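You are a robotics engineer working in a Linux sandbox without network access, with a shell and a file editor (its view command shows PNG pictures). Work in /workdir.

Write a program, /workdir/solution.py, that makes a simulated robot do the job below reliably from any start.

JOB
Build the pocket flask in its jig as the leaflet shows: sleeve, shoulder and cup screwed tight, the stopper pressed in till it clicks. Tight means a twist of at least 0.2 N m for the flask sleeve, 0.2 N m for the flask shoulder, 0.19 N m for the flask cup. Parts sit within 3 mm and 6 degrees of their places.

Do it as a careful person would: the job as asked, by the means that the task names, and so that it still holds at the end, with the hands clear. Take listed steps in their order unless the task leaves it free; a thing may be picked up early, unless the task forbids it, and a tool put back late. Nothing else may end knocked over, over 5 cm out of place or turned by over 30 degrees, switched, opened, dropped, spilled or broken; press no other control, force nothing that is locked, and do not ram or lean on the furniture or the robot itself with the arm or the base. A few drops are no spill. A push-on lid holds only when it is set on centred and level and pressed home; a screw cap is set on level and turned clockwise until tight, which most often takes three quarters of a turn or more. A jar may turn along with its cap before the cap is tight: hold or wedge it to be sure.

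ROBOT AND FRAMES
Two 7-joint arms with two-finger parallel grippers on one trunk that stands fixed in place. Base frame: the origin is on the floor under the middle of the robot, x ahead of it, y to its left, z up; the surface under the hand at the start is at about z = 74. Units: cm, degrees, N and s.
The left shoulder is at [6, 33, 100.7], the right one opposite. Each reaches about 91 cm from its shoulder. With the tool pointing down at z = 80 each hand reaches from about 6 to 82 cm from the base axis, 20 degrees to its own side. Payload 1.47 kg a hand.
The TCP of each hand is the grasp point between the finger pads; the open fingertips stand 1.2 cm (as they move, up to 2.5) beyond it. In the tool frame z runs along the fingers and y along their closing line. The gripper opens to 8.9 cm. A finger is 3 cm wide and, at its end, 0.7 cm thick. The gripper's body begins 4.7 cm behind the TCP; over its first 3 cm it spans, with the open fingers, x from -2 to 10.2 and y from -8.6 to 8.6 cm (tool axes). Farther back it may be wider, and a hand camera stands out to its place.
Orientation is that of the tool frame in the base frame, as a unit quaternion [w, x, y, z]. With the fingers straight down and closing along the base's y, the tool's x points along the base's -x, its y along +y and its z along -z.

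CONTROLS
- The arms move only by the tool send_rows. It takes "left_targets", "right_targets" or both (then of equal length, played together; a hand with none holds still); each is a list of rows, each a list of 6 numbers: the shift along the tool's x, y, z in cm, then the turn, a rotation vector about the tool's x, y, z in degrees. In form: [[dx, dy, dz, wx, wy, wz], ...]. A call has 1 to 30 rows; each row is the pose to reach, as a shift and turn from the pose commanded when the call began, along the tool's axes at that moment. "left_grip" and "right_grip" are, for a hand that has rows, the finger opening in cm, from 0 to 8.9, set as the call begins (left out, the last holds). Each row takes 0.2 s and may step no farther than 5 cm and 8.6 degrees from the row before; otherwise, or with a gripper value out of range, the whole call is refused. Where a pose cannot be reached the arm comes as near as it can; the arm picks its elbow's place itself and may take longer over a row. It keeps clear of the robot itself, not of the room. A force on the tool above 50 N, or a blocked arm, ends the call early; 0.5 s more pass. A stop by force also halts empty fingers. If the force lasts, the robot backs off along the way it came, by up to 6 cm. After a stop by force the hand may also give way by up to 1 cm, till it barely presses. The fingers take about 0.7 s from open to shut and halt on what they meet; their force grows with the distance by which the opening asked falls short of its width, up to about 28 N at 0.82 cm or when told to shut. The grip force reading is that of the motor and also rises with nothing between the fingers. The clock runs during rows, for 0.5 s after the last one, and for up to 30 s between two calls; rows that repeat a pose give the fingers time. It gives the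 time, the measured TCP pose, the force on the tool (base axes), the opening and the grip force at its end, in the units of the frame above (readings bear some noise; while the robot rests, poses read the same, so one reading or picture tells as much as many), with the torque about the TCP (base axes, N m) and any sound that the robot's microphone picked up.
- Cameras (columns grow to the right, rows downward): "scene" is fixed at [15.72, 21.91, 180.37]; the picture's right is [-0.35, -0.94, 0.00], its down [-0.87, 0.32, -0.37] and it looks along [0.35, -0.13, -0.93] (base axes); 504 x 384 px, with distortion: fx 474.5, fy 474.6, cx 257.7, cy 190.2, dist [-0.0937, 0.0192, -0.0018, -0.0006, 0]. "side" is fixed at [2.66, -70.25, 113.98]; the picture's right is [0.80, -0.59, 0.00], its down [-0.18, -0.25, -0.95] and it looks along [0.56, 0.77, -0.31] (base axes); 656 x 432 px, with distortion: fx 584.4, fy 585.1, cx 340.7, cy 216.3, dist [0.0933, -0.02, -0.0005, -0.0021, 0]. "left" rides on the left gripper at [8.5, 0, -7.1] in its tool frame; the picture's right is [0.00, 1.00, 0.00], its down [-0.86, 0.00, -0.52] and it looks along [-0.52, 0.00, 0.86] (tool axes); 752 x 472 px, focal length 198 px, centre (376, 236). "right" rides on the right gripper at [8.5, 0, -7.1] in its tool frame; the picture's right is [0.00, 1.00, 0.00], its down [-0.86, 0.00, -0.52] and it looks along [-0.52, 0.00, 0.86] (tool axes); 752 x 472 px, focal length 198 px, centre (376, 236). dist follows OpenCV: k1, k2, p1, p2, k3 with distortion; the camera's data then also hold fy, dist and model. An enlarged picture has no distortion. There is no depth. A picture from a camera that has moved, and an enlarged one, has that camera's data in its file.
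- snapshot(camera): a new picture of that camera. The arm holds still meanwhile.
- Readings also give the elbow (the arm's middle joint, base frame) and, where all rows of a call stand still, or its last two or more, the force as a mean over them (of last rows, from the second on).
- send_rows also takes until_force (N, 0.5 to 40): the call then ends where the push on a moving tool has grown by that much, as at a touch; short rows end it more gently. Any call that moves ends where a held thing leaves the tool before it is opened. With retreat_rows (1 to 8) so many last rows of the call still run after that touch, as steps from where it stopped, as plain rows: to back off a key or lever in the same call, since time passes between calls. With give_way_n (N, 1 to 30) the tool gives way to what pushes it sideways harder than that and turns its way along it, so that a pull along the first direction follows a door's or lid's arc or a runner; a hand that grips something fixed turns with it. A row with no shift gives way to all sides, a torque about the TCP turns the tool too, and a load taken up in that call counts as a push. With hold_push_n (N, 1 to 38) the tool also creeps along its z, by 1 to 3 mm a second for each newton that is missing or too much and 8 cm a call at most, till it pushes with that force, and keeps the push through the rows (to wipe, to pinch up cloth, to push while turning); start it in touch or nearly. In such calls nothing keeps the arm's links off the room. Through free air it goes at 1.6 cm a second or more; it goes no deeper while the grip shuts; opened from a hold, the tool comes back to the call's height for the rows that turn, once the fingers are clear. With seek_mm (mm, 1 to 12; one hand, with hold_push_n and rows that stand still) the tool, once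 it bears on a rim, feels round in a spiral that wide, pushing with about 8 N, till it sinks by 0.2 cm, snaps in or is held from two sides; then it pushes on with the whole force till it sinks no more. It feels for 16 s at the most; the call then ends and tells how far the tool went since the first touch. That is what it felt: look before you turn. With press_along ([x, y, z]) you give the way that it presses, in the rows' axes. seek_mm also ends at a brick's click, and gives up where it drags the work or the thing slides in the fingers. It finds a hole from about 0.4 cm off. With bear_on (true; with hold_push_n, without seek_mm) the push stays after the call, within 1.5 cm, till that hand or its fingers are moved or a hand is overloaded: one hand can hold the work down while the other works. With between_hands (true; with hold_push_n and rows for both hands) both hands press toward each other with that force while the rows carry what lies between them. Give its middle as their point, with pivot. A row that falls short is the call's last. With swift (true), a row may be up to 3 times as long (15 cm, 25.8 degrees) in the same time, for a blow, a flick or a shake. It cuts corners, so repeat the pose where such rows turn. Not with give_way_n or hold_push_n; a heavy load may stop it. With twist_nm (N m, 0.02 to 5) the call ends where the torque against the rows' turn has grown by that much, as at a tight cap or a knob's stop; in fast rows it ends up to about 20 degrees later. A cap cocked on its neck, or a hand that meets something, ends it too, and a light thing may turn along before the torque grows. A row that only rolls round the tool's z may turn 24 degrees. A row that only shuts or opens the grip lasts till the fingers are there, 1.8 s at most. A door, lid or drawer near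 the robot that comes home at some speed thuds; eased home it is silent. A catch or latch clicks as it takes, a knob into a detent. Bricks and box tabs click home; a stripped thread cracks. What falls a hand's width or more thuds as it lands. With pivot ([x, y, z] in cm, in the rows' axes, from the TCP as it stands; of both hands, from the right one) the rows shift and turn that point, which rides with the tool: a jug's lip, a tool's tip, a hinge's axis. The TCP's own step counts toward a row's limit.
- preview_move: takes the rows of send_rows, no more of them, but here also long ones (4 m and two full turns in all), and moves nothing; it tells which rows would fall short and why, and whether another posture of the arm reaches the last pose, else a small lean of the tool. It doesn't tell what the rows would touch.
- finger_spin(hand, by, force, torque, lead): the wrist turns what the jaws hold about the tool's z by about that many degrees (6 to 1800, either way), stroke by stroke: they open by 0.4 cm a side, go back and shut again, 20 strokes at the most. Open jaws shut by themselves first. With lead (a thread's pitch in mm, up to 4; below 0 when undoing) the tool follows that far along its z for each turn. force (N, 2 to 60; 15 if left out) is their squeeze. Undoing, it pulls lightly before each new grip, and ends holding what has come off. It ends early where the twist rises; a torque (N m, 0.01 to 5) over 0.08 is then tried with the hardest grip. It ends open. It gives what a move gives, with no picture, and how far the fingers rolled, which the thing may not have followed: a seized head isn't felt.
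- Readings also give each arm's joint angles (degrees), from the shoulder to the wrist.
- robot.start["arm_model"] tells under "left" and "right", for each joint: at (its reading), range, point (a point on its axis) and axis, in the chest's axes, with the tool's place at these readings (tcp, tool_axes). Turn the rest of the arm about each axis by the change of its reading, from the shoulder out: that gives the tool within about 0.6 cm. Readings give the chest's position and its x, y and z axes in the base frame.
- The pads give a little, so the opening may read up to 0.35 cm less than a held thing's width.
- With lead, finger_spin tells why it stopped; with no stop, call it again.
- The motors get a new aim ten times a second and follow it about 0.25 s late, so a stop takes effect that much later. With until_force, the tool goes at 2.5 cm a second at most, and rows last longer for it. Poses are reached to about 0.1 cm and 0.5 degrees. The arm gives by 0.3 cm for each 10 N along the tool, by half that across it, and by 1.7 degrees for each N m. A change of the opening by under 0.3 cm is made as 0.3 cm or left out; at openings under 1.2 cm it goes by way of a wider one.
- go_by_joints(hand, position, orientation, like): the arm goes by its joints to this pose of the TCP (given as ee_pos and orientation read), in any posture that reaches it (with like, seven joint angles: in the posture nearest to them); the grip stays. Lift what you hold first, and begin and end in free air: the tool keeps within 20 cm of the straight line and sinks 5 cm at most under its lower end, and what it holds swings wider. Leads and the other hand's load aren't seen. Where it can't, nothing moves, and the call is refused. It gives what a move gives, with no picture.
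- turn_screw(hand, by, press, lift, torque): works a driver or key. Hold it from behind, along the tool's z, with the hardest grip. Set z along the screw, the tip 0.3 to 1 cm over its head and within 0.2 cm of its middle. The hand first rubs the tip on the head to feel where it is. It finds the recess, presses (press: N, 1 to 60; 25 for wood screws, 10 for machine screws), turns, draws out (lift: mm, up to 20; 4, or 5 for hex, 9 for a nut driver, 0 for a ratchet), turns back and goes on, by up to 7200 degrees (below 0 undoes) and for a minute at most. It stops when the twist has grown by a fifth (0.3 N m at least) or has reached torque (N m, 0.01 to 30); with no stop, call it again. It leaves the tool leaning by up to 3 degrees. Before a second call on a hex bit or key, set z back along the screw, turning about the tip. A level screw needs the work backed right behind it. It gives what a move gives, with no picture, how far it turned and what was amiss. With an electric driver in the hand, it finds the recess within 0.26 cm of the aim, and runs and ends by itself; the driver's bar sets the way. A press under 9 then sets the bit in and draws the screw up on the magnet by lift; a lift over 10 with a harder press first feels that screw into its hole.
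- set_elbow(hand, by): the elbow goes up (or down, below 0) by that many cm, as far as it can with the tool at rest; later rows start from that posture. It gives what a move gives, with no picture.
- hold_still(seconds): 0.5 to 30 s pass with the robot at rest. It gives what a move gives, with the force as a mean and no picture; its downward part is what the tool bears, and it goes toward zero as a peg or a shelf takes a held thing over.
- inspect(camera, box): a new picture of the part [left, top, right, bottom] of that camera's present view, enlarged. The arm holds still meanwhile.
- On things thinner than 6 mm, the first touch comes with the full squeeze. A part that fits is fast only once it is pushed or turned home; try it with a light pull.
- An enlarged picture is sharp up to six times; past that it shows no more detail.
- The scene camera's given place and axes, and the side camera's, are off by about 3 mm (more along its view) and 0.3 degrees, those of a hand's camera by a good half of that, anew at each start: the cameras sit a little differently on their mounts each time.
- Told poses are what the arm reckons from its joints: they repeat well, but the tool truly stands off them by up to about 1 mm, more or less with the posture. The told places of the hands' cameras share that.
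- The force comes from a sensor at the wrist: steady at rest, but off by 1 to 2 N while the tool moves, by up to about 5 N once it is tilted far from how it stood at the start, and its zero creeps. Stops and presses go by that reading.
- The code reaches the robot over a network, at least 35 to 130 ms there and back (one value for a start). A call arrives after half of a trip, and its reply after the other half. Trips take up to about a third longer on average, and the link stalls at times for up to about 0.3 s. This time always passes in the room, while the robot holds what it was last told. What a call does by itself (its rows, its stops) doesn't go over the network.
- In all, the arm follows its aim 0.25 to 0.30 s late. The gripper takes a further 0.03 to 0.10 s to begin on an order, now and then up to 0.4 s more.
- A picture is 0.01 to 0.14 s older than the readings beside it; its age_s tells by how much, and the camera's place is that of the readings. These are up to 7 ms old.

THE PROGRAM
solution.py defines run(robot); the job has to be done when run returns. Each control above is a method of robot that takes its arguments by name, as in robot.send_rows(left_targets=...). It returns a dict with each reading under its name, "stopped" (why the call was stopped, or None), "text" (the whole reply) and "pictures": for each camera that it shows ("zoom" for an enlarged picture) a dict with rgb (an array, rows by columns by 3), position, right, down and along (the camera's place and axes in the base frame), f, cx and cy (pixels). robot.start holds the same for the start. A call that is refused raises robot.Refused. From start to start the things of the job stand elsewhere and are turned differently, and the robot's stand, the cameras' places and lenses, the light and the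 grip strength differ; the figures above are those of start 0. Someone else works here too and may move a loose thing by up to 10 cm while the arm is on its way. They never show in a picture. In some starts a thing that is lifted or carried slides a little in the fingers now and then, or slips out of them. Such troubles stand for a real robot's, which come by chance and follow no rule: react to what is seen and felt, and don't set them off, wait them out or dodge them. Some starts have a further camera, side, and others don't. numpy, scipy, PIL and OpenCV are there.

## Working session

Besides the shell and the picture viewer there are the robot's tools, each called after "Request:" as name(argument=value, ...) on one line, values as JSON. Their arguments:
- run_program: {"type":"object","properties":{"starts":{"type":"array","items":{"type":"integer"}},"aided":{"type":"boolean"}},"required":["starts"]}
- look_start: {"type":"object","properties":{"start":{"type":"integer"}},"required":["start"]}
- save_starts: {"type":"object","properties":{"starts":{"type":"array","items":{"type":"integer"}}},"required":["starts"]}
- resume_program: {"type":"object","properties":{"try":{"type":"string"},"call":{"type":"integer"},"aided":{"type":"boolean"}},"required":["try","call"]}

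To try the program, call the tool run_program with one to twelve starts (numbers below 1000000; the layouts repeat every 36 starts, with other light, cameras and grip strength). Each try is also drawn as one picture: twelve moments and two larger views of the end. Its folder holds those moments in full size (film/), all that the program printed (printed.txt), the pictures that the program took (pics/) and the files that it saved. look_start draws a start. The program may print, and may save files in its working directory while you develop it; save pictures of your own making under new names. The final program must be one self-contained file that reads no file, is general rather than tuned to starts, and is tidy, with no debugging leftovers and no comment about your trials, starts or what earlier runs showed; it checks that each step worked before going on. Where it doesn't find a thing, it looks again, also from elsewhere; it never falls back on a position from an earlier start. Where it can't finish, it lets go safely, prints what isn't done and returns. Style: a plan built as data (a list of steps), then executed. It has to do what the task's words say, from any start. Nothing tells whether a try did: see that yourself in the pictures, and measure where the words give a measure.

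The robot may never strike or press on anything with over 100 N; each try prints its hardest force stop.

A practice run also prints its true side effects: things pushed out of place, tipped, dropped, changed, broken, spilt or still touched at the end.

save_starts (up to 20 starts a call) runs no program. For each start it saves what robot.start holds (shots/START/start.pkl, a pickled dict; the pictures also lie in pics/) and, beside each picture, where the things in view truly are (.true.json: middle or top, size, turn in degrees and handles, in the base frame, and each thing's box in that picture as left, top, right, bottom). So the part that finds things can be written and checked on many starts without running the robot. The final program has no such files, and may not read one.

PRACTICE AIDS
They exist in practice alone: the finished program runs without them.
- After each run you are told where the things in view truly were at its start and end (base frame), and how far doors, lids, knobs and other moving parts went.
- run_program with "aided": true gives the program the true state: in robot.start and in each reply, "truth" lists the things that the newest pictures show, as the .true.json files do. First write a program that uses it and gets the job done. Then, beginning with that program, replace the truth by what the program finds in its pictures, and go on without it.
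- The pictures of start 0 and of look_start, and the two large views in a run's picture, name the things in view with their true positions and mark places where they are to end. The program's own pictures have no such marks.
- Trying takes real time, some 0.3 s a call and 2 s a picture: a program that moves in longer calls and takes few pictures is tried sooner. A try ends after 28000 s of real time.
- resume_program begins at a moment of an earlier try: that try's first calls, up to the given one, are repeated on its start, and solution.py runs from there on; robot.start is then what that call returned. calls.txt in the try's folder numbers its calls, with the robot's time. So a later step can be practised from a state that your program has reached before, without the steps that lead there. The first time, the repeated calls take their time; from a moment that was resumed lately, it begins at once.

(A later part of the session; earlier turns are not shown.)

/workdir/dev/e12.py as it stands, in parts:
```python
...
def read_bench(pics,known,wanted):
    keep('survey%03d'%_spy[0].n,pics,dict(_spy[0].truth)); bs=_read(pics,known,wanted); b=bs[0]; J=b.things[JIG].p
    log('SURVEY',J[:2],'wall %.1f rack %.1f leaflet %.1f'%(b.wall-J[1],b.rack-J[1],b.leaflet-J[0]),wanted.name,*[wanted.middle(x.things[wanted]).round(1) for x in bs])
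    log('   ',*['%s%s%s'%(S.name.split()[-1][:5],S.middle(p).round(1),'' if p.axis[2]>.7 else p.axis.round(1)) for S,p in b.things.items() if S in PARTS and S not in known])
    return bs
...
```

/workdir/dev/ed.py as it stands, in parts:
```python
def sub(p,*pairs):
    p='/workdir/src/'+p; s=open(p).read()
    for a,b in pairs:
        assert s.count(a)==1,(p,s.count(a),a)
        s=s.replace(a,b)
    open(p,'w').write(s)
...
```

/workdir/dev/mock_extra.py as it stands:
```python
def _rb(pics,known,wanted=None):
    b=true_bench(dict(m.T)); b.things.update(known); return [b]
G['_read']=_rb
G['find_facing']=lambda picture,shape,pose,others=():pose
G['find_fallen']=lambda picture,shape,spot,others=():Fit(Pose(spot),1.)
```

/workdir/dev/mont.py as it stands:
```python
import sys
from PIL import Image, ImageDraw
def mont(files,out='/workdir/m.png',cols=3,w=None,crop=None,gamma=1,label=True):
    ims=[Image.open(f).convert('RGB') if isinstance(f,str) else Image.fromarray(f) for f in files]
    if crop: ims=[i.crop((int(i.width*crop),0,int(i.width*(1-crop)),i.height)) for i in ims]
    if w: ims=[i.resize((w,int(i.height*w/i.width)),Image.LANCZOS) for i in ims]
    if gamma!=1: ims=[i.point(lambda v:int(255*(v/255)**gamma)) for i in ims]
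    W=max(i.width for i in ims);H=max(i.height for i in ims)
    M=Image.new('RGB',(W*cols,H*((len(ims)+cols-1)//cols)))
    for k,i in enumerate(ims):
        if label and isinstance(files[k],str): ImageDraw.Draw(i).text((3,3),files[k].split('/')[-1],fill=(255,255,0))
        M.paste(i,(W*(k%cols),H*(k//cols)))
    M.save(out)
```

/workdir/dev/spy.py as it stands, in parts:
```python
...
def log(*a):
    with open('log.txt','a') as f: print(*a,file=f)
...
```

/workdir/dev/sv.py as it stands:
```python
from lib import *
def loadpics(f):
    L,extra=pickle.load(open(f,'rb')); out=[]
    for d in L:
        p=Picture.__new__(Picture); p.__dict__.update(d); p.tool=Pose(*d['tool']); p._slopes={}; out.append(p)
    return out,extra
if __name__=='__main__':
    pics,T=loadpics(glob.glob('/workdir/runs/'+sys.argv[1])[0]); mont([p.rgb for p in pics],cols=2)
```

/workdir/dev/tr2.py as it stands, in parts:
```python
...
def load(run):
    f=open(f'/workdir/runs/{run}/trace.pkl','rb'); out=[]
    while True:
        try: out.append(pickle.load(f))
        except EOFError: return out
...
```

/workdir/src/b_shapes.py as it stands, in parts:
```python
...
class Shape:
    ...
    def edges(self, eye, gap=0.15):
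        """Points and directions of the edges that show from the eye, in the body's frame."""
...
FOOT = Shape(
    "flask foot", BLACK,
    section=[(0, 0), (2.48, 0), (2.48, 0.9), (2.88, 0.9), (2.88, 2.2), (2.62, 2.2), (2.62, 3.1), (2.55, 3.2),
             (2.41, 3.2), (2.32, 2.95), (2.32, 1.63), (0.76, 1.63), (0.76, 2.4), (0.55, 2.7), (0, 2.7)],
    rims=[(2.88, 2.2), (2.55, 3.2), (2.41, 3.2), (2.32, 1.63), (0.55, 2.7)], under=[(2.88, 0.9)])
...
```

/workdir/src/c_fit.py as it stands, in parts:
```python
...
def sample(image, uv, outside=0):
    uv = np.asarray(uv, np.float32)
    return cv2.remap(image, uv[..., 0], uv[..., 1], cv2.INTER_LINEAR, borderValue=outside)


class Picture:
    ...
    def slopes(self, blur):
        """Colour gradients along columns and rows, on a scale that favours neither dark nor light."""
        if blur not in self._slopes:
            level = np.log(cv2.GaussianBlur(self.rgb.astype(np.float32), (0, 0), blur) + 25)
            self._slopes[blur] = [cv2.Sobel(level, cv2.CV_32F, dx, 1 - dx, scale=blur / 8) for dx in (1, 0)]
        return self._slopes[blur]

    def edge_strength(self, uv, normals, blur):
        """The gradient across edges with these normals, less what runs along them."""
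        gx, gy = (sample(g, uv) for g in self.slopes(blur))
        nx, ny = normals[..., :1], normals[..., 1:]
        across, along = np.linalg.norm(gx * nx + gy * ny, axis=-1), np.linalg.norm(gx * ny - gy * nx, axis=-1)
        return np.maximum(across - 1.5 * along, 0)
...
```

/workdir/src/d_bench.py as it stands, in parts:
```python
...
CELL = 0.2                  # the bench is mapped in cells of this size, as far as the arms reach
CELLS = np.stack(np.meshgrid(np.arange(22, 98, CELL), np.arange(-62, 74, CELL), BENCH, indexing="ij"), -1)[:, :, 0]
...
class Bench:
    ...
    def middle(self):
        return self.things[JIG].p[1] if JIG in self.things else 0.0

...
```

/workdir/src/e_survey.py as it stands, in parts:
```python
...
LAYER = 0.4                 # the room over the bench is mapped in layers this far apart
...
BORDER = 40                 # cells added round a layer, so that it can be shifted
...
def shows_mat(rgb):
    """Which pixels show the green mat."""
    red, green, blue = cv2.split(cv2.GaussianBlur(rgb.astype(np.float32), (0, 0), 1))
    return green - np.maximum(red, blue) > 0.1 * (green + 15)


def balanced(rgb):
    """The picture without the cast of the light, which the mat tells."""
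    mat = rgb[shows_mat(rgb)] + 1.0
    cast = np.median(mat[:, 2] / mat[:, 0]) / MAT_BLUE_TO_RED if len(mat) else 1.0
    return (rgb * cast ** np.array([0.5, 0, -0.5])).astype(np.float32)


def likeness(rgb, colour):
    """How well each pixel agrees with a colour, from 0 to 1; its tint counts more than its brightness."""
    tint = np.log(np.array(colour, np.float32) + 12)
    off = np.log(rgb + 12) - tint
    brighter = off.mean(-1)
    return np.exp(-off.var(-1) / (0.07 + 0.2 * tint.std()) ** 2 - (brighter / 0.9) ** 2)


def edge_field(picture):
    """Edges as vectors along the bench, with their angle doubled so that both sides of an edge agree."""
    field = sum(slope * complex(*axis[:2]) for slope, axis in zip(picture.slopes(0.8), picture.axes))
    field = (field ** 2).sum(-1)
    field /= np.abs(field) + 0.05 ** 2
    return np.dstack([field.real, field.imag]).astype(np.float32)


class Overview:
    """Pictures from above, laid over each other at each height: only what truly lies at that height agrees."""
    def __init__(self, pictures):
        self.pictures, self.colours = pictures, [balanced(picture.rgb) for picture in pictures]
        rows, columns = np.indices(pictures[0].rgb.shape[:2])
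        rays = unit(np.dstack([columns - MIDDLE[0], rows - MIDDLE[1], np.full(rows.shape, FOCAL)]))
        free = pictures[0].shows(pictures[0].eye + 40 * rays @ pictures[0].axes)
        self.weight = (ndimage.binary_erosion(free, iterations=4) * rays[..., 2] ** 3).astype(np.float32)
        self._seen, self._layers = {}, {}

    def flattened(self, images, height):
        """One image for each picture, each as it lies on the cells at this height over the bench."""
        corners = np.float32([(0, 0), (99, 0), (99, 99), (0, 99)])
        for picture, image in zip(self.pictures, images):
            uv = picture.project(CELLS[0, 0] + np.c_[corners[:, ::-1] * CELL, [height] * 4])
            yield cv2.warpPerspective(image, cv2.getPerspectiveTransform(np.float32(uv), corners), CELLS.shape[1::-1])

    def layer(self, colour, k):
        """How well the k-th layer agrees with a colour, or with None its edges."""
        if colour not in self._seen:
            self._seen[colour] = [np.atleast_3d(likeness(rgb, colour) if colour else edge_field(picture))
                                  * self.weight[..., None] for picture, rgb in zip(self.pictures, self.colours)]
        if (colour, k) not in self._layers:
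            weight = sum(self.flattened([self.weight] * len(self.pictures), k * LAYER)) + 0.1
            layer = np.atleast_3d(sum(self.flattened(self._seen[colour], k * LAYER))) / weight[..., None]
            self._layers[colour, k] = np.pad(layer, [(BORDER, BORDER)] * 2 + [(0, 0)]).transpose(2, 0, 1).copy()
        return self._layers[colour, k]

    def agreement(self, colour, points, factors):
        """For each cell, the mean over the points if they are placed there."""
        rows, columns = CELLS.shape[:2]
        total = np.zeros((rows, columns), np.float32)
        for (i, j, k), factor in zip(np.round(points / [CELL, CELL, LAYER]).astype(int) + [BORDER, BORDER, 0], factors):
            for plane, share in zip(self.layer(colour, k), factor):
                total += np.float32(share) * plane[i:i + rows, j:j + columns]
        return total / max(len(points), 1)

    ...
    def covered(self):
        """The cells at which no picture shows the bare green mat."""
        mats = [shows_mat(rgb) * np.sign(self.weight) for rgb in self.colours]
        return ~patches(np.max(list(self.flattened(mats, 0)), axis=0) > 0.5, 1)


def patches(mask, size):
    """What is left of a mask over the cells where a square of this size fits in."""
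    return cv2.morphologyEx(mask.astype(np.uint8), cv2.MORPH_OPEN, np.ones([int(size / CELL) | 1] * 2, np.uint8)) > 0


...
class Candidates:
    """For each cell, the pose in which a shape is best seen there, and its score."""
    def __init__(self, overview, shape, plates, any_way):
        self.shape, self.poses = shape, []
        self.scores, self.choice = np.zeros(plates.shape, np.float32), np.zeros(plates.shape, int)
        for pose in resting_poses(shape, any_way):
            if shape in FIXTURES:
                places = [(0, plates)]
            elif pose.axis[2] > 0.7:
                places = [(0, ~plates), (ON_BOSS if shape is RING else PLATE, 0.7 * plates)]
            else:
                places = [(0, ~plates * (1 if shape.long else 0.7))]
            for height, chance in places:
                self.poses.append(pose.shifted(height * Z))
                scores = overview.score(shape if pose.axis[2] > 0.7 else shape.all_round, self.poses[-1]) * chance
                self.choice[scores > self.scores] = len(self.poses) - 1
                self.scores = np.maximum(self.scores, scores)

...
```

```bash
cd /workdir; cat dev/lib.py | head -60; cat dev/g2.py; cat dev/r1.py; python3 - <<'P'
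import json,glob
for L in (27,2):
    f=glob.glob(f'/workdir/shots/{L}/pics/*scene*.true.json')[0]
    T=json.load(open(f))
    T=T if isinstance(T,list) else T.get('things',T)
    print(L,[(t['name'].split()[-1],t.get('centre') or t.get('middle')) for t in T])
P
grep -h SURVEY -A1 runs/029_start207/log.txt | head -2
```

```text
import sys,pickle,json,glob,os,time
for _f in sorted(glob.glob('/workdir/src/[a-y]_*.py')): exec(compile(open(_f).read(),_f,'exec'),globals())
from mont import mont
np.set_printoptions(precision=3,suppress=True,linewidth=200)
def draw(pic,items,gamma=0.75,k=1):
    im=(255*(pic.rgb/255.)**gamma).astype(np.uint8)
    if k!=1: im=cv2.resize(im,None,fx=k,fy=k,interpolation=cv2.INTER_CUBIC)
    for shape,pose in items:
        pts,_=pic.outline(shape,pose)
        for u in pic.project(pose(pts)): cv2.circle(im,tuple(np.round(((u+.5)*k-.5)*16).astype(int)),12,(255,0,255),-1,cv2.LINE_AA,4)
    return im
def loadpkl(f,opening=8.9):
    z=pickle.load(open(f,'rb')); A=np.array([z['right'],z['down'],z['along']])
    return Picture(z,z['position']-A.T@CAMERA_AXES@CAMERA_AT,opening)
def truth(s):
    T={}
    for f in sorted(glob.glob(f'/workdir/shots/{s}/pics/*.true.json')):
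        for t in json.load(open(f))['things']: T[t['name']]=t
    T['glass liner']=T['slim glass liner']
    return T
def loadkeep(f):
    rgb,d,items=pickle.load(open(f,'rb'))
    p=Picture.__new__(Picture); p.__dict__.update(d); p.rgb=rgb; p.tool=Pose(*d['tool']); p._slopes={}
    N={v.name:v for v in globals().values() if isinstance(v,Shape)}
    return p,[(N[n],Pose(a,b)) for n,a,b in items]
from sv import *
for f in sorted(glob.glob('/workdir/runs/028_start0/survey*.pkl'))[:3]:
    pics,T=loadpics(f); t=time.time(); bs=read_bench(pics,{},SPRING); print(T['foot spring']['centre'],[SPRING.middle(b.things[SPRING])[:2].round(0).tolist() for b in bs],'%.0fs'%(time.time()-t))
from lib import *
exec(open('/workdir/dev/hooks.py').read().split('def tpose')[1].join(['def tpose','']).split('def keep')[0])
class Rb: pass
def setup(n,built=0):
    r=Rb(); r.start=pickle.load(open(f'/workdir/shots/{n}/start.pkl','rb')); arms=[Arm(r,'left'),Arm(r,'right')]
    b=true_bench(truth(n)); arms[0].outermost=b.wall-13.5
    for st in PLAN[:built]: b.things[st.part]=Pose(b.things[JIG].p+st.seat*Z)
    return b,arms
if __name__=='__main__':
    b,arms=setup(0); b=Bench({JIG:Pose(np.array([200,0,74.]))}); arm=arms[1]
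    for k in (4,6,7):
        st=replace(PLAN[k],fallen=True); S=st.part
        for tilt,leans in ((180,(143,155,-106,-115)),(65,(143,155,-106,-115)),(108,(76,68,-38,-30,155)),(0,(76,68,-38,-30))):
            if (tilt==65)!=S.flat and tilt!=180: continue
            for lean in leans:
                pose=resting(S,np.array([50,-15,74.]),0,tilt); s=st.stance(pose,yaws_for(pose,lean)[0],lean)
                room=b.room([s.pose],hand_balls(st.width+1.6))[0]
                ok=[y for y in range(0,360,30) if max(arm.strain(Stance(s.p+r*Z,y,s.tilt*sh)) for r,sh in [(0,1),(5,1)]+[(5,.5)]*int(abs(s.tilt)>45))<1]
                print(S.name[-6:],'tilt',tilt,'lean',lean,'tool tilt %.0f room %.2f'%(s.tilt,room),ok)
27 [('foot', [57.9, 15.7, 75.6]), ('spring', [41.6, -23.9, 74.8]), ('cushion', [71.3, -2.3, 75.1]), ('liner', [50.0, 5.8, 80.2]), ('ring', [44.4, 21.8, 74.6]), ('seal', [39.4, 1.7, 74.4]), ('ring', [67.5, -25.6, 76.3]), ('beaker', [81.3, -32.4, 75.3]), ('sleeve', [71.5, 32.8, 76.9]), ('shoulder', [46.6, -15.0, 76.0]), ('stopper', [50.9, -6.5, 75.3]), ('cup', [60.2, -16.5, 76.0]), ('probe', [42.7, -51.4, 74.7]), ('probe', [46.7, -52.6, 74.7]), ('probe', [50.7, -51.4, 74.7])]
2 [('foot', [53.6, 4.6, 75.6]), ('spring', [85.6, -33.7, 74.8]), ('cushion', [52.4, 15.1, 75.1]), ('liner', [50.5, -11.6, 80.2]), ('ring', [69.3, 3.7, 74.6]), ('seal', [49.6, -16.6, 74.4]), ('ring', [72.5, -30.6, 76.3]), ('beaker', [57.9, -18.6, 75.3]), ('sleeve', [76.9, 21.1, 76.9]), ('shoulder', [70.7, -15.0, 76.0]), ('stopper', [51.9, -25.9, 75.3]), ('cup', [62.8, -27.7, 76.0]), ('probe', [47.7, -56.4, 74.7]), ('probe', [51.7, -57.6, 74.7]), ('probe', [55.7, -56.4, 74.7]), ('probe', [59.7, -57.6, 74.7])]
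SURVEY [61.4 -1. ] wall 53.8 rack -48.8 leaflet 22.4 flask foot [57.6 15.6 75.6] [79.6 50.  76.9] [63.4 50.  76.9] [68.8 50.  76.9] [74.6 50.  76.9]
    ring[44.2 21.6 74.6] cushi[71.  -2.2 75.1] beake[ 81.4 -32.4  75.3] sleev[71.2 32.6 76.9][-1.   0.3  0. ] seal[39.6  1.8 74.4] cup[ 60.2 -16.4  76. ] ring[ 67.6 -24.4  76.2] liner[50.   5.8 80.2] sprin[ 41.8 -23.6  74.8] stopp[50.8 -6.4 75.3] foot[57.6 15.6 75.6] shoul[ 46.6 -15.   76. ]
```

```bash
cd /workdir/dev; cat sv.py | head -40; cat > m1.py <<'P'
from sv import *
import resource
f=sys.argv[1]
pics,T=loadpics(f); print('before',resource.getrusage(0).ru_maxrss//1024)
t=time.process_time(); bs=read_bench(pics,{},FOOT); print('MB',resource.getrusage(0).ru_maxrss//1024,'%.1fs'%(time.process_time()-t))
print({S.name[-6:]:S.middle(p)[:2].round(1).tolist() for S,p in bs[0].things.items()})
P
python3 m1.py /workdir/runs/029_start191/survey033.pkl; cat mock.py | head -80
```

```text
from lib import *
def loadpics(f):
    L,extra=pickle.load(open(f,'rb')); out=[]
    for d in L:
        p=Picture.__new__(Picture); p.__dict__.update(d); p.tool=Pose(*d['tool']); p._slopes={}; out.append(p)
    return out,extra
if __name__=='__main__':
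    pics,T=loadpics(glob.glob('/workdir/runs/'+sys.argv[1])[0]); mont([p.rgb for p in pics],cols=2)
before 115
MB 684 10.1s
{'jig': [51.6, 3.8], 'g ring': [57.8, -19.8], 'r ring': [39.8, 5.2], 'peg': [57.6, -11.8], 'k seal': [33.8, 15.2], 'ushion': [41.0, 23.0], 'beaker': [31.2, -18.0], ' stand': [56.4, 20.4], 'sleeve': [46.8, 34.4], ' liner': [64.8, -10.6], 'sk cup': [41.0, -23.0], 'oulder': [38.8, -9.2], 'topper': [58.8, -28.2], 'k foot': [52.6, -4.6], 'spring': [65.8, 7.6]}
# ideal robot with stubbed sight: exercises the logic and watches elbows, wrists and clearances
import sys,os,pickle,json,glob,time,numpy as np
_d='/tmp/mock'+os.environ.get('MK',''); os.makedirs(_d,exist_ok=True); os.chdir(_d)
G={}; exec(compile(open('/workdir/solution.py').read(),'solution.py','exec'),G); globals().update({k:v for k,v in G.items() if k[0]!='_'})
def truth(s):
    T={}
    for f in sorted(glob.glob(f'/workdir/shots/{s}/pics/*.true.json')):
        for t in json.load(open(f))['things']: T[t['name']]=t
    return T
class Mock:
    class Refused(Exception): pass
    def __init__(s,n):
        s.start=pickle.load(open(f'/workdir/shots/{n}/start.pkl','rb')); s.T=truth(n); s.start['truth']=list(s.T.values()); s.r={k:v for k,v in s.start.items() if k!='pictures'}
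        s.arm={h:Arm(s,h) for h in('left','right')}; s.pose={h:a.pose for h,a in s.arm.items()}; s.j={h:np.array(s.start[h+'_joint angles']) for h in s.arm}
        s.rows=0; s.swings=0; s.worst=dict(elbow=-99,q6=99,margin=99,miss=0,gap=99); s.where={}; s.n=0
        s.wall=s.T['carrying ring']['centre'][1]+24.6+54
    def out(s,**k):
        s.n+=1
        for h,p in s.pose.items():
            x,y,z,w=Rotation.from_matrix(p.R).as_quat(); s.r[h+'_ee_pos']=p.p.tolist(); s.r[h+'_orientation']=[w,x,y,z]; s.r[h+'_joint angles']=s.j[h].tolist()
        return {**s.r,'stopped':None,**k}
    def bad(s,key,v,sign):
        if sign*v>sign*s.worst[key]:
            s.worst[key]=round(float(v),1); f=sys._getframe(2); names=[]
            while f:
                if f.f_code.co_filename=='solution.py' and f.f_code.co_name not in('call','send','follow','move','run','build','fit'): names.append(f.f_code.co_name)
                if 'step' in f.f_locals and hasattr(f.f_locals['step'],'part'): part=f.f_locals['step'].part.name.split()[-1]; names.append('') if 0 else None; s.part=part
                f=f.f_back
            s.where[key]=getattr(s,'part','')+':'+'/'.join(names[:2])
    def send_rows(s,**k):
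        h='left' if 'left_targets' in k else 'right'; p0=s.pose[h]; rows=k[h+'_targets']; assert 1<=len(rows)<=30; last=p0; c=s.arm[h].chain
        o='right' if h=='left' else 'left'
        for r in rows:
            p=p0@Pose(np.array(r[:3]),turn(r[3:])); d=last.inverse@p
            assert np.linalg.norm(d.p)<=5 and np.linalg.norm(Rotation.from_matrix(d.R).as_rotvec(degrees=True))<=8.6,('row too long',d.p)
            last=p; j=s.j[h]=c.track(s.j[h],p); t,pts,_=c.forward(j); s.rows+=1
            if h=='left': s.bad('elbow',pts[3][1]-s.wall,1)
            s.bad('q6',abs(j[5]),-1); s.bad('margin',np.minimum(j-c.range[:,0],c.range[:,1]-j).min(),-1); s.bad('miss',np.linalg.norm(t.p-p.p),1)
            A=p(HB[:,:3]); B=s.pose[o](HB[:,:3]); gap=(np.linalg.norm(A[:,None]-B,axis=-1)-HB[:,3]-HB[:,3:]).min(); s.bad('gap',gap,-1)
            if gap<3 and os.environ.get('V'): print(s.n,h,p.p.round(0),p.axis.round(1),s.pose[o].p.round(0),s.pose[o].axis.round(1),round(gap,1))
        s.pose[h]=last
        if h+'_grip' in k:
            g=k[h+'_grip']; s.r[h+'_gripper_width']=g+.9 if all(np.allclose(r,0,atol=1e-6) for r in rows) and g<s.r[h+'_gripper_width']-2 else g
        return s.out(**({'heard':'snap'} if k.get('hold_push_n',0)>20 else {}))
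    def go_by_joints(s,hand,position,orientation,like=None):
        w,x,y,z=orientation; s.pose[hand]=Pose(np.array(position),Rotation.from_quat([x,y,z,w]).as_matrix()); s.j[hand]=s.arm[hand].chain.track(np.array(like,float),s.pose[hand]); s.swings+=1; return s.out()
    def finger_spin(s,hand,**k): return s.out(**{'stopped':'the twist at the wrist rose','fingers rolled':530})
    def shot(s,h):
        if h not in s.pose: return dict(rgb=np.zeros((8,8,3),np.uint8))
        A=CAMERA_AXES@s.pose[h].R.T; return dict(rgb=np.zeros((472,752,3),np.uint8),right=A[0],down=A[1],along=A[2],f=198,cx=376,cy=236)
    def snapshot(s,camera): return {'pictures':{camera:s.shot(camera)}}
    def inspect(s,camera,box): assert 0<=box[0]<box[2]<=752 and 0<=box[1]<box[3]<=472,box; return {'pictures':{'zoom':s.shot(camera)}}
G["print"]=lambda *a,**k:print(*a,**k) if k else None
HB=hand_balls(6)[::12]; HB=np.r_[HB,hand_balls(6)[-5:]]
G['search']=lambda picture,shape,pose,*a,**k:(pose,1.); G['refine']=lambda pictures,shape,pose,*a,**k:Fit(pose,1.); G['keep']=lambda *a:None
if os.path.exists('/workdir/dev/mock_extra.py'): exec(open('/workdir/dev/mock_extra.py').read())
for n in map(int,sys.argv[1:]):
    open('log.txt','w'); m=Mock(n); t=time.time(); G['run'](m)
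    print(n,'calls',m.n,'rows',m.rows,'swings',m.swings,'%.0fs'%(time.time()-t),' '.join(f'{k} {v}({m.where[k]})' if {'elbow':v>-13,'q6':v<12,'margin':v<5,'miss':v>.3,'gap':v<4}[k] else '' for k,v in m.worst.items()),open('log.txt').read().split('\n')[-2][:80],flush=True)
```

```bash
cd /workdir/dev; cat ed.py; cp -r ../src /tmp/src_before; python3 - <<'P'
from ed import *
sub('c_fit.py',
('''        if blur not in self._slopes:
            level = np.log(cv2.GaussianBlur(self.rgb.astype(np.float32), (0, 0), blur) + 25)
            self._slopes[blur] = [cv2.Sobel(level, cv2.CV_32F, dx, 1 - dx, scale=blur / 8) for dx in (1, 0)]
        return self._slopes[blur]

    def edge_strength(self, uv, normals, blur):
        """The gradient across edges with these normals, less what runs along them."""
        gx, gy = (sample(g, uv) for g in self.slopes(blur))
''','''        level = np.log(cv2.GaussianBlur(self.rgb.astype(np.float32), (0, 0), blur) + 25)
        return [cv2.Sobel(level, cv2.CV_32F, dx, 1 - dx, scale=blur / 8) for dx in (1, 0)]

    def edge_strength(self, uv, normals, blur):
        """The gradient across edges with these normals, less what runs along them."""
        if blur not in self._slopes:
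            self._slopes[blur] = self.slopes(blur)
        gx, gy = (sample(g, uv) for g in self._slopes[blur])
'''))
sub('e_survey.py',
('''        self.pictures, self.colours = pictures, [balanced(picture.rgb) for picture in pictures]
''','''        self.pictures = pictures
'''),
('''        """How well the k-th layer agrees with a colour, or with None its edges."""
        if colour not in self._seen:
            self._seen[colour] = [np.atleast_3d(likeness(rgb, colour) if colour else edge_field(picture))
                                  * self.weight[..., None] for picture, rgb in zip(self.pictures, self.colours)]
''','''        """How well the k-th layer agrees with a colour, or with None its edges, in per cent."""
        if colour not in self._seen:
            self._seen = {None: self._seen[None]} if self._seen else {}     # one colour at a time, to spare memory
            self._seen[colour] = [np.atleast_3d(likeness(balanced(picture.rgb), colour) if colour else edge_field(picture))
                                  * self.weight[..., None] for picture in self.pictures]
'''),
('''            layer = np.atleast_3d(sum(self.flattened(self._seen[colour], k * LAYER))) / weight[..., None]
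            self._layers[colour, k] = np.pad(layer, [(BORDER, BORDER)] * 2 + [(0, 0)]).transpose(2, 0, 1).copy()
''','''            layer = np.atleast_3d(sum(self.flattened(self._seen[colour], k * LAYER))) / weight[..., None]
            layer = np.pad(np.int8(np.round(100 * layer)), [(BORDER, BORDER)] * 2 + [(0, 0)])
            self._layers[colour, k] = layer.transpose(2, 0, 1).copy()
'''),
('''        return total / max(len(points), 1)''','''        return total / 100 / max(len(points), 1)'''),
('''[shows_mat(rgb) * np.sign(self.weight) for rgb in self.colours]
        return ~patches(np.max(list(self.flattened(mats, 0)), axis=0) > 0.5, 1)''','''(shows_mat(balanced(picture.rgb)) * np.sign(self.weight) for picture in self.pictures)
        return ~patches(np.any([mat > 0.5 for mat in self.flattened(mats, 0)], axis=0), 1)'''),
('np.zeros(plates.shape, int)','np.zeros(plates.shape, np.uint8)'))
P
python3 m1.py /workdir/runs/029_start191/survey033.pkl; python3 -c "import numpy; print(numpy.__version__)"
```

```text
def sub(p,*pairs):
    p='/workdir/src/'+p; s=open(p).read()
    for a,b in pairs:
        assert s.count(a)==1,(p,s.count(a),a)
        s=s.replace(a,b)
    open(p,'w').write(s)
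def between(p,a,b,new):
    p='/workdir/src/'+p; s=open(p).read(); i=s.index(a); j=s.index(b,i) if b else len(s)
    open(p,'w').write(s[:i]+new+s[j:])
before 115
MB 294 12.3s
{'jig': [51.6, 3.8], 'g ring': [57.8, -19.8], 'r ring': [39.8, 5.2], 'peg': [57.6, -11.8], 'k seal': [33.8, 15.2], 'ushion': [41.0, 23.0], 'beaker': [31.2, -18.0], ' stand': [56.4, 20.4], 'sleeve': [46.8, 34.4], ' liner': [64.8, -10.6], 'sk cup': [41.0, -23.0], 'oulder': [38.8, -9.2], 'topper': [58.8, -28.2], 'k foot': [52.6, -4.6], 'spring': [65.8, 7.6]}
2.3.5
```

```bash
cd /workdir/dev; python3 - <<'P'
from ed import *
sub('e_survey.py',('''self._seen = {None: self._seen[None]} if self._seen else {}     # one colour at a time, to spare memory''',
'''self._seen = {key: seen for key, seen in self._seen.items() if key is None}     # one colour at a time'''))
P
ls ../runs/029_start200/survey*; cat > m2.py <<'P'
from sv import *
f=sys.argv[1]; S=globals()[sys.argv[2]]
pics,T=loadpics(f); o=Overview(pics); covered=o.covered
solid = patches(covered, 6.4); plates = ndimage.binary_fill_holes(~solid) & solid; beyond=solid&~plates
c=Candidates(o,S,plates,True); t=np.array(T[S.name]['centre']); i,j=((t[:2]-CELLS[0,0,:2])/CELL).round().astype(int)
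print(t,T[S.name]['tilt'],c.scores[i-5:i+6,j-5:j+6].max(),c.scores.max(),plates[i,j],beyond[i,j])
w=sum(o.flattened([o.weight]*12,.8))+1e-3
im=sum(o.flattened([p.rgb*o.weight[...,None] for p in pics],.8))/w[...,None]
a=np.uint8(255*(im/255)**.7); m=np.uint8(np.dstack([np.clip(c.scores/.3,0,1)*255,plates*90,beyond*120+covered*60]))
cv2.imwrite('/workdir/m.png',cv2.resize(np.vstack([a[::-1,::-1],m[::-1,::-1]])[...,::-1],None,fx=1.4,fy=1.4))
P
python3 m2.py $(ls ../runs/029_start200/survey6*|head -1) STOPPER
```

```text
../runs/029_start200/survey033.pkl
../runs/029_start200/survey1008.pkl
../runs/029_start200/survey105.pkl
../runs/029_start200/survey196.pkl
../runs/029_start200/survey237.pkl
../runs/029_start200/survey329.pkl
../runs/029_start200/survey499.pkl
../runs/029_start200/survey618.pkl
../runs/029_start200/survey664.pkl
../runs/029_start200/survey716.pkl
../runs/029_start200/survey762.pkl
../runs/029_start200/survey807.pkl
../runs/029_start200/survey860.pkl
../runs/029_start200/survey910.pkl
../runs/029_start200/survey956.pkl
[ 43.1 -12.1  75.3] 180 0.01139839719980955 0.08176480233669281 False False
```

View /workdir/m.png

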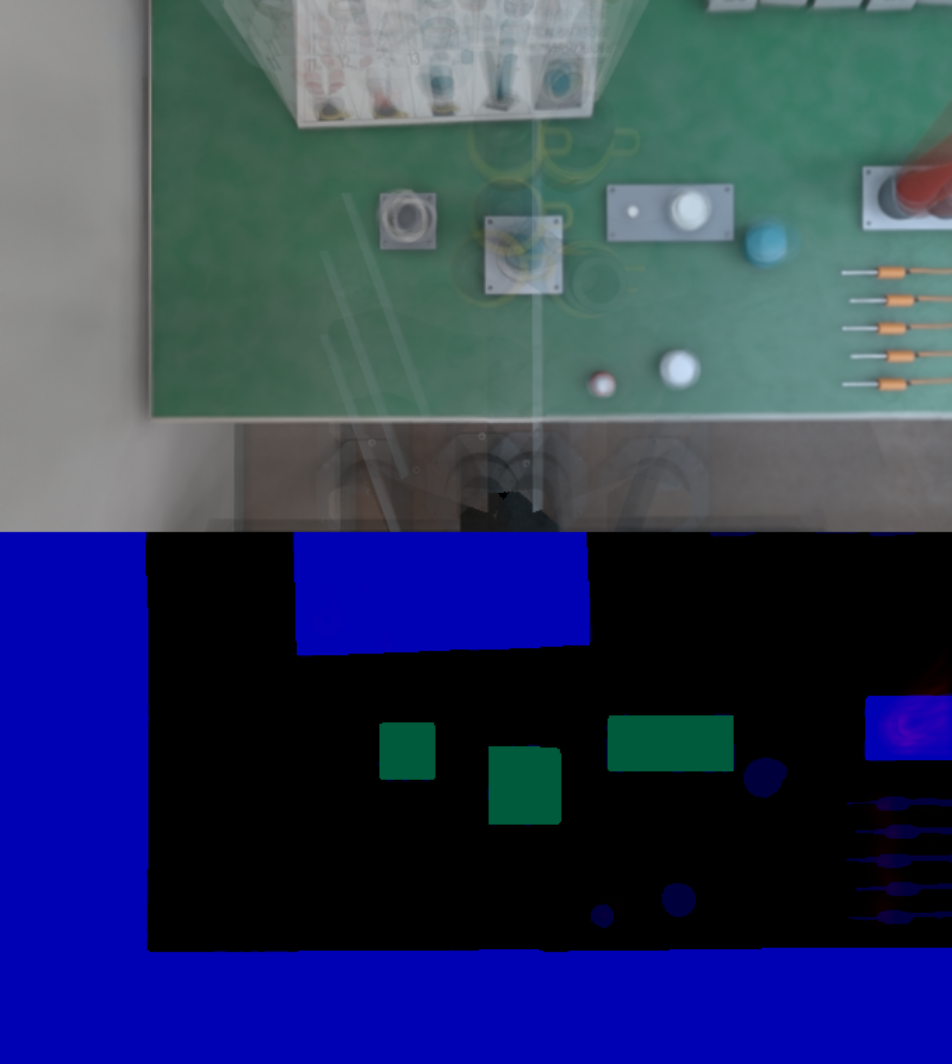

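```bash
cd /workdir/runs; for d in $(grep -l "TROUBLE neck seal" */log.txt | cut -d/ -f1); do echo "$d: $(grep -E "TROUBLE neck seal|TRUTH after neck seal" $d/log.txt | sed -E 's/.*TROUBLE neck seal (.{14}).*/T:\1/; s/.*TRUTH after neck seal (\[[^]]*\]).*tilt ([0-9]+).*/\1 t\2/' | head -6 | tr '\n' '|')"; done; echo; grep -h "way " 02[3-69]*/log.txt | sed -E 's/.*way ([a-z]+ [a-z]+) (left|right) \[ *([-0-9.]+) +([-0-9.]+).*/\1 \4/' | sort | uniq -c | awk '{printf "%s %s:%s x%s; ",$2,$3,$4,$1}'
```

```text
019_start73: [66.7, 4.6, 91.3] t42|T:it does not sh|T:stopped in row|T:the neck seal |T:the neck seal |T:the neck seal |
019_start74: [66.5, -6.0, 91.4] t9| [554 1462s] TROUBLE neck seal it sits askew|T:stopped in row|T:it does not sh|T:the neck seal |T:the neck seal |
019_start84: [51.7, 3.9, 91.5] t12| [311 824s] TROUBLE neck seal it sits askew|T:stopped in row|T:it does not sh|T:it does not sh|T:it does not sh|
023_start109: [66.2, 3.9, 91.5] t11| [207 583s] TROUBLE neck seal it sits askew|[66.4, 3.9, 91.2] t0|
023_start110: [66.4, -6.3, 91.5] t14| [284 690s] TROUBLE neck seal it sits askew|[66.5, -6.1, 91.2] t0|
023_start119: T:it does not sh|[32.7, 8.4, 74.4] t0|T:it does not sh|[51.5, 4.1, 91.2] t0|
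023_start138: [56.3, 14.2, 91.4] t10| [194 524s] TROUBLE neck seal it sits askew|[56.5, 14.1, 91.2] t0|
023_start141: [66.5, -1.1, 91.4] t9| [263 686s] TROUBLE neck seal it sits askew|[66.5, -1.0, 91.2] t0|
025_start0: T:the flask slee|T:it does not st|T:it does not st|
026_start145:  [293 887s] TROUBLE neck seal it sits askew|
026_start162:  [205 649s] TROUBLE neck seal it sits askew|
026_start166: T:it does not sh|T:it does not sh|T:it does not sh|T:it does not sh|
026_start167:  [225 688s] TROUBLE neck seal it sits askew|
028_start0: T:it cannot be s|T:it cannot be s|T:it cannot be s|
029_start180: T:it does not sh|[56.5, 9.0, 91.2] t0|
029_start196: [32.2, 50.1, 0.4] t180|T:it does not sh|T:it cannot be s|T:it cannot be s|T:it cannot be s|T:it cannot be s|
029_start200: [61.7, -1.3, 91.5] t13| [425 1198s] TROUBLE neck seal it sits askew|[61.5, -1.1, 91.2] t0|
029_start207: T:stopped in row|[61.7, -1.5, 91.4] t27| [263 761s] TROUBLE neck seal it sits askew|[61.8, -1.6, 91.4] t41| [290 821s] TROUBLE neck seal it sits askew|[61.8, -1.7, 91.3] t47|

carrying ring:-45. x1; carrying ring:0. x12; carrying ring:15. x4; carrying ring:8. x8; flask cup:-25. x2; flask cup:0. x12; flask cup:140. x1; flask cup:15. x5; flask cup:22. x1; flask cup:48. x1; flask cup:53. x1; flask cup:8. x4; flask cup:89. x1; flask foot:-15. x2; flask foot:-25. x3; flask foot:-8. x6; flask foot:0. x22; flask shoulder:-25. x2; flask shoulder:-62. x2; flask shoulder:-8. x2; flask shoulder:0. x14; flask shoulder:140. x1; flask shoulder:15. x2; flask shoulder:155. x2; flask shoulder:22. x3; flask shoulder:8. x5; flask sleeve:-55. x1; flask sleeve:-65. x3; flask sleeve:-95. x3; flask sleeve:0. x10; flask sleeve:105. x1; flask sleeve:15. x3; flask sleeve:22. x1; flask sleeve:45. x2; flask sleeve:55. x3; flask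 sleeve:65. x5; flask sleeve:75. x1; flask sleeve:8. x7; flask sleeve:85. x9; flask sleeve:95. x1; flask stopper:-116. x1; flask stopper:-45. x1; flask stopper:0. x14; flask stopper:15. x2; flask stopper:55. x1; flask stopper:8. x7; foot spring:-25. x3; foot spring:0. x17; foot spring:15. x1; foot spring:22. x6; foot spring:30. x1; foot spring:8. x5; glass liner:0. x20; glass liner:15. x1; glass liner:75. x1; glass liner:8. x2; glass liner:85. x2; glass liner:95. x1; inner beaker:-125. x2; inner beaker:-25. x1; inner beaker:-8. x2; inner beaker:0. x11; inner beaker:140. x1; inner beaker:143. x1; inner beaker:15. x3; inner beaker:53. x1; inner beaker:55. x1; inner beaker:8. x5; inner beaker:89. x1; liner cushion:-15. x1; liner cushion:0. x34; liner cushion:15. x1; liner cushion:8. x2; neck seal:-15. x4; neck seal:-22. x1; neck seal:-25. x4; neck seal:-8. x1; neck seal:-89. x1; neck seal:0. x14; neck seal:15. x5; neck seal:165. x8; neck seal:30. x1; neck seal:8. x3; neck seal:89. x1; spacer ring:-15. x1; spacer ring:-25. x2; spacer ring:-8. x2; spacer ring:0. x19; spacer ring:140. x1; spacer ring:180. x12; spacer ring:8. x4; 
```

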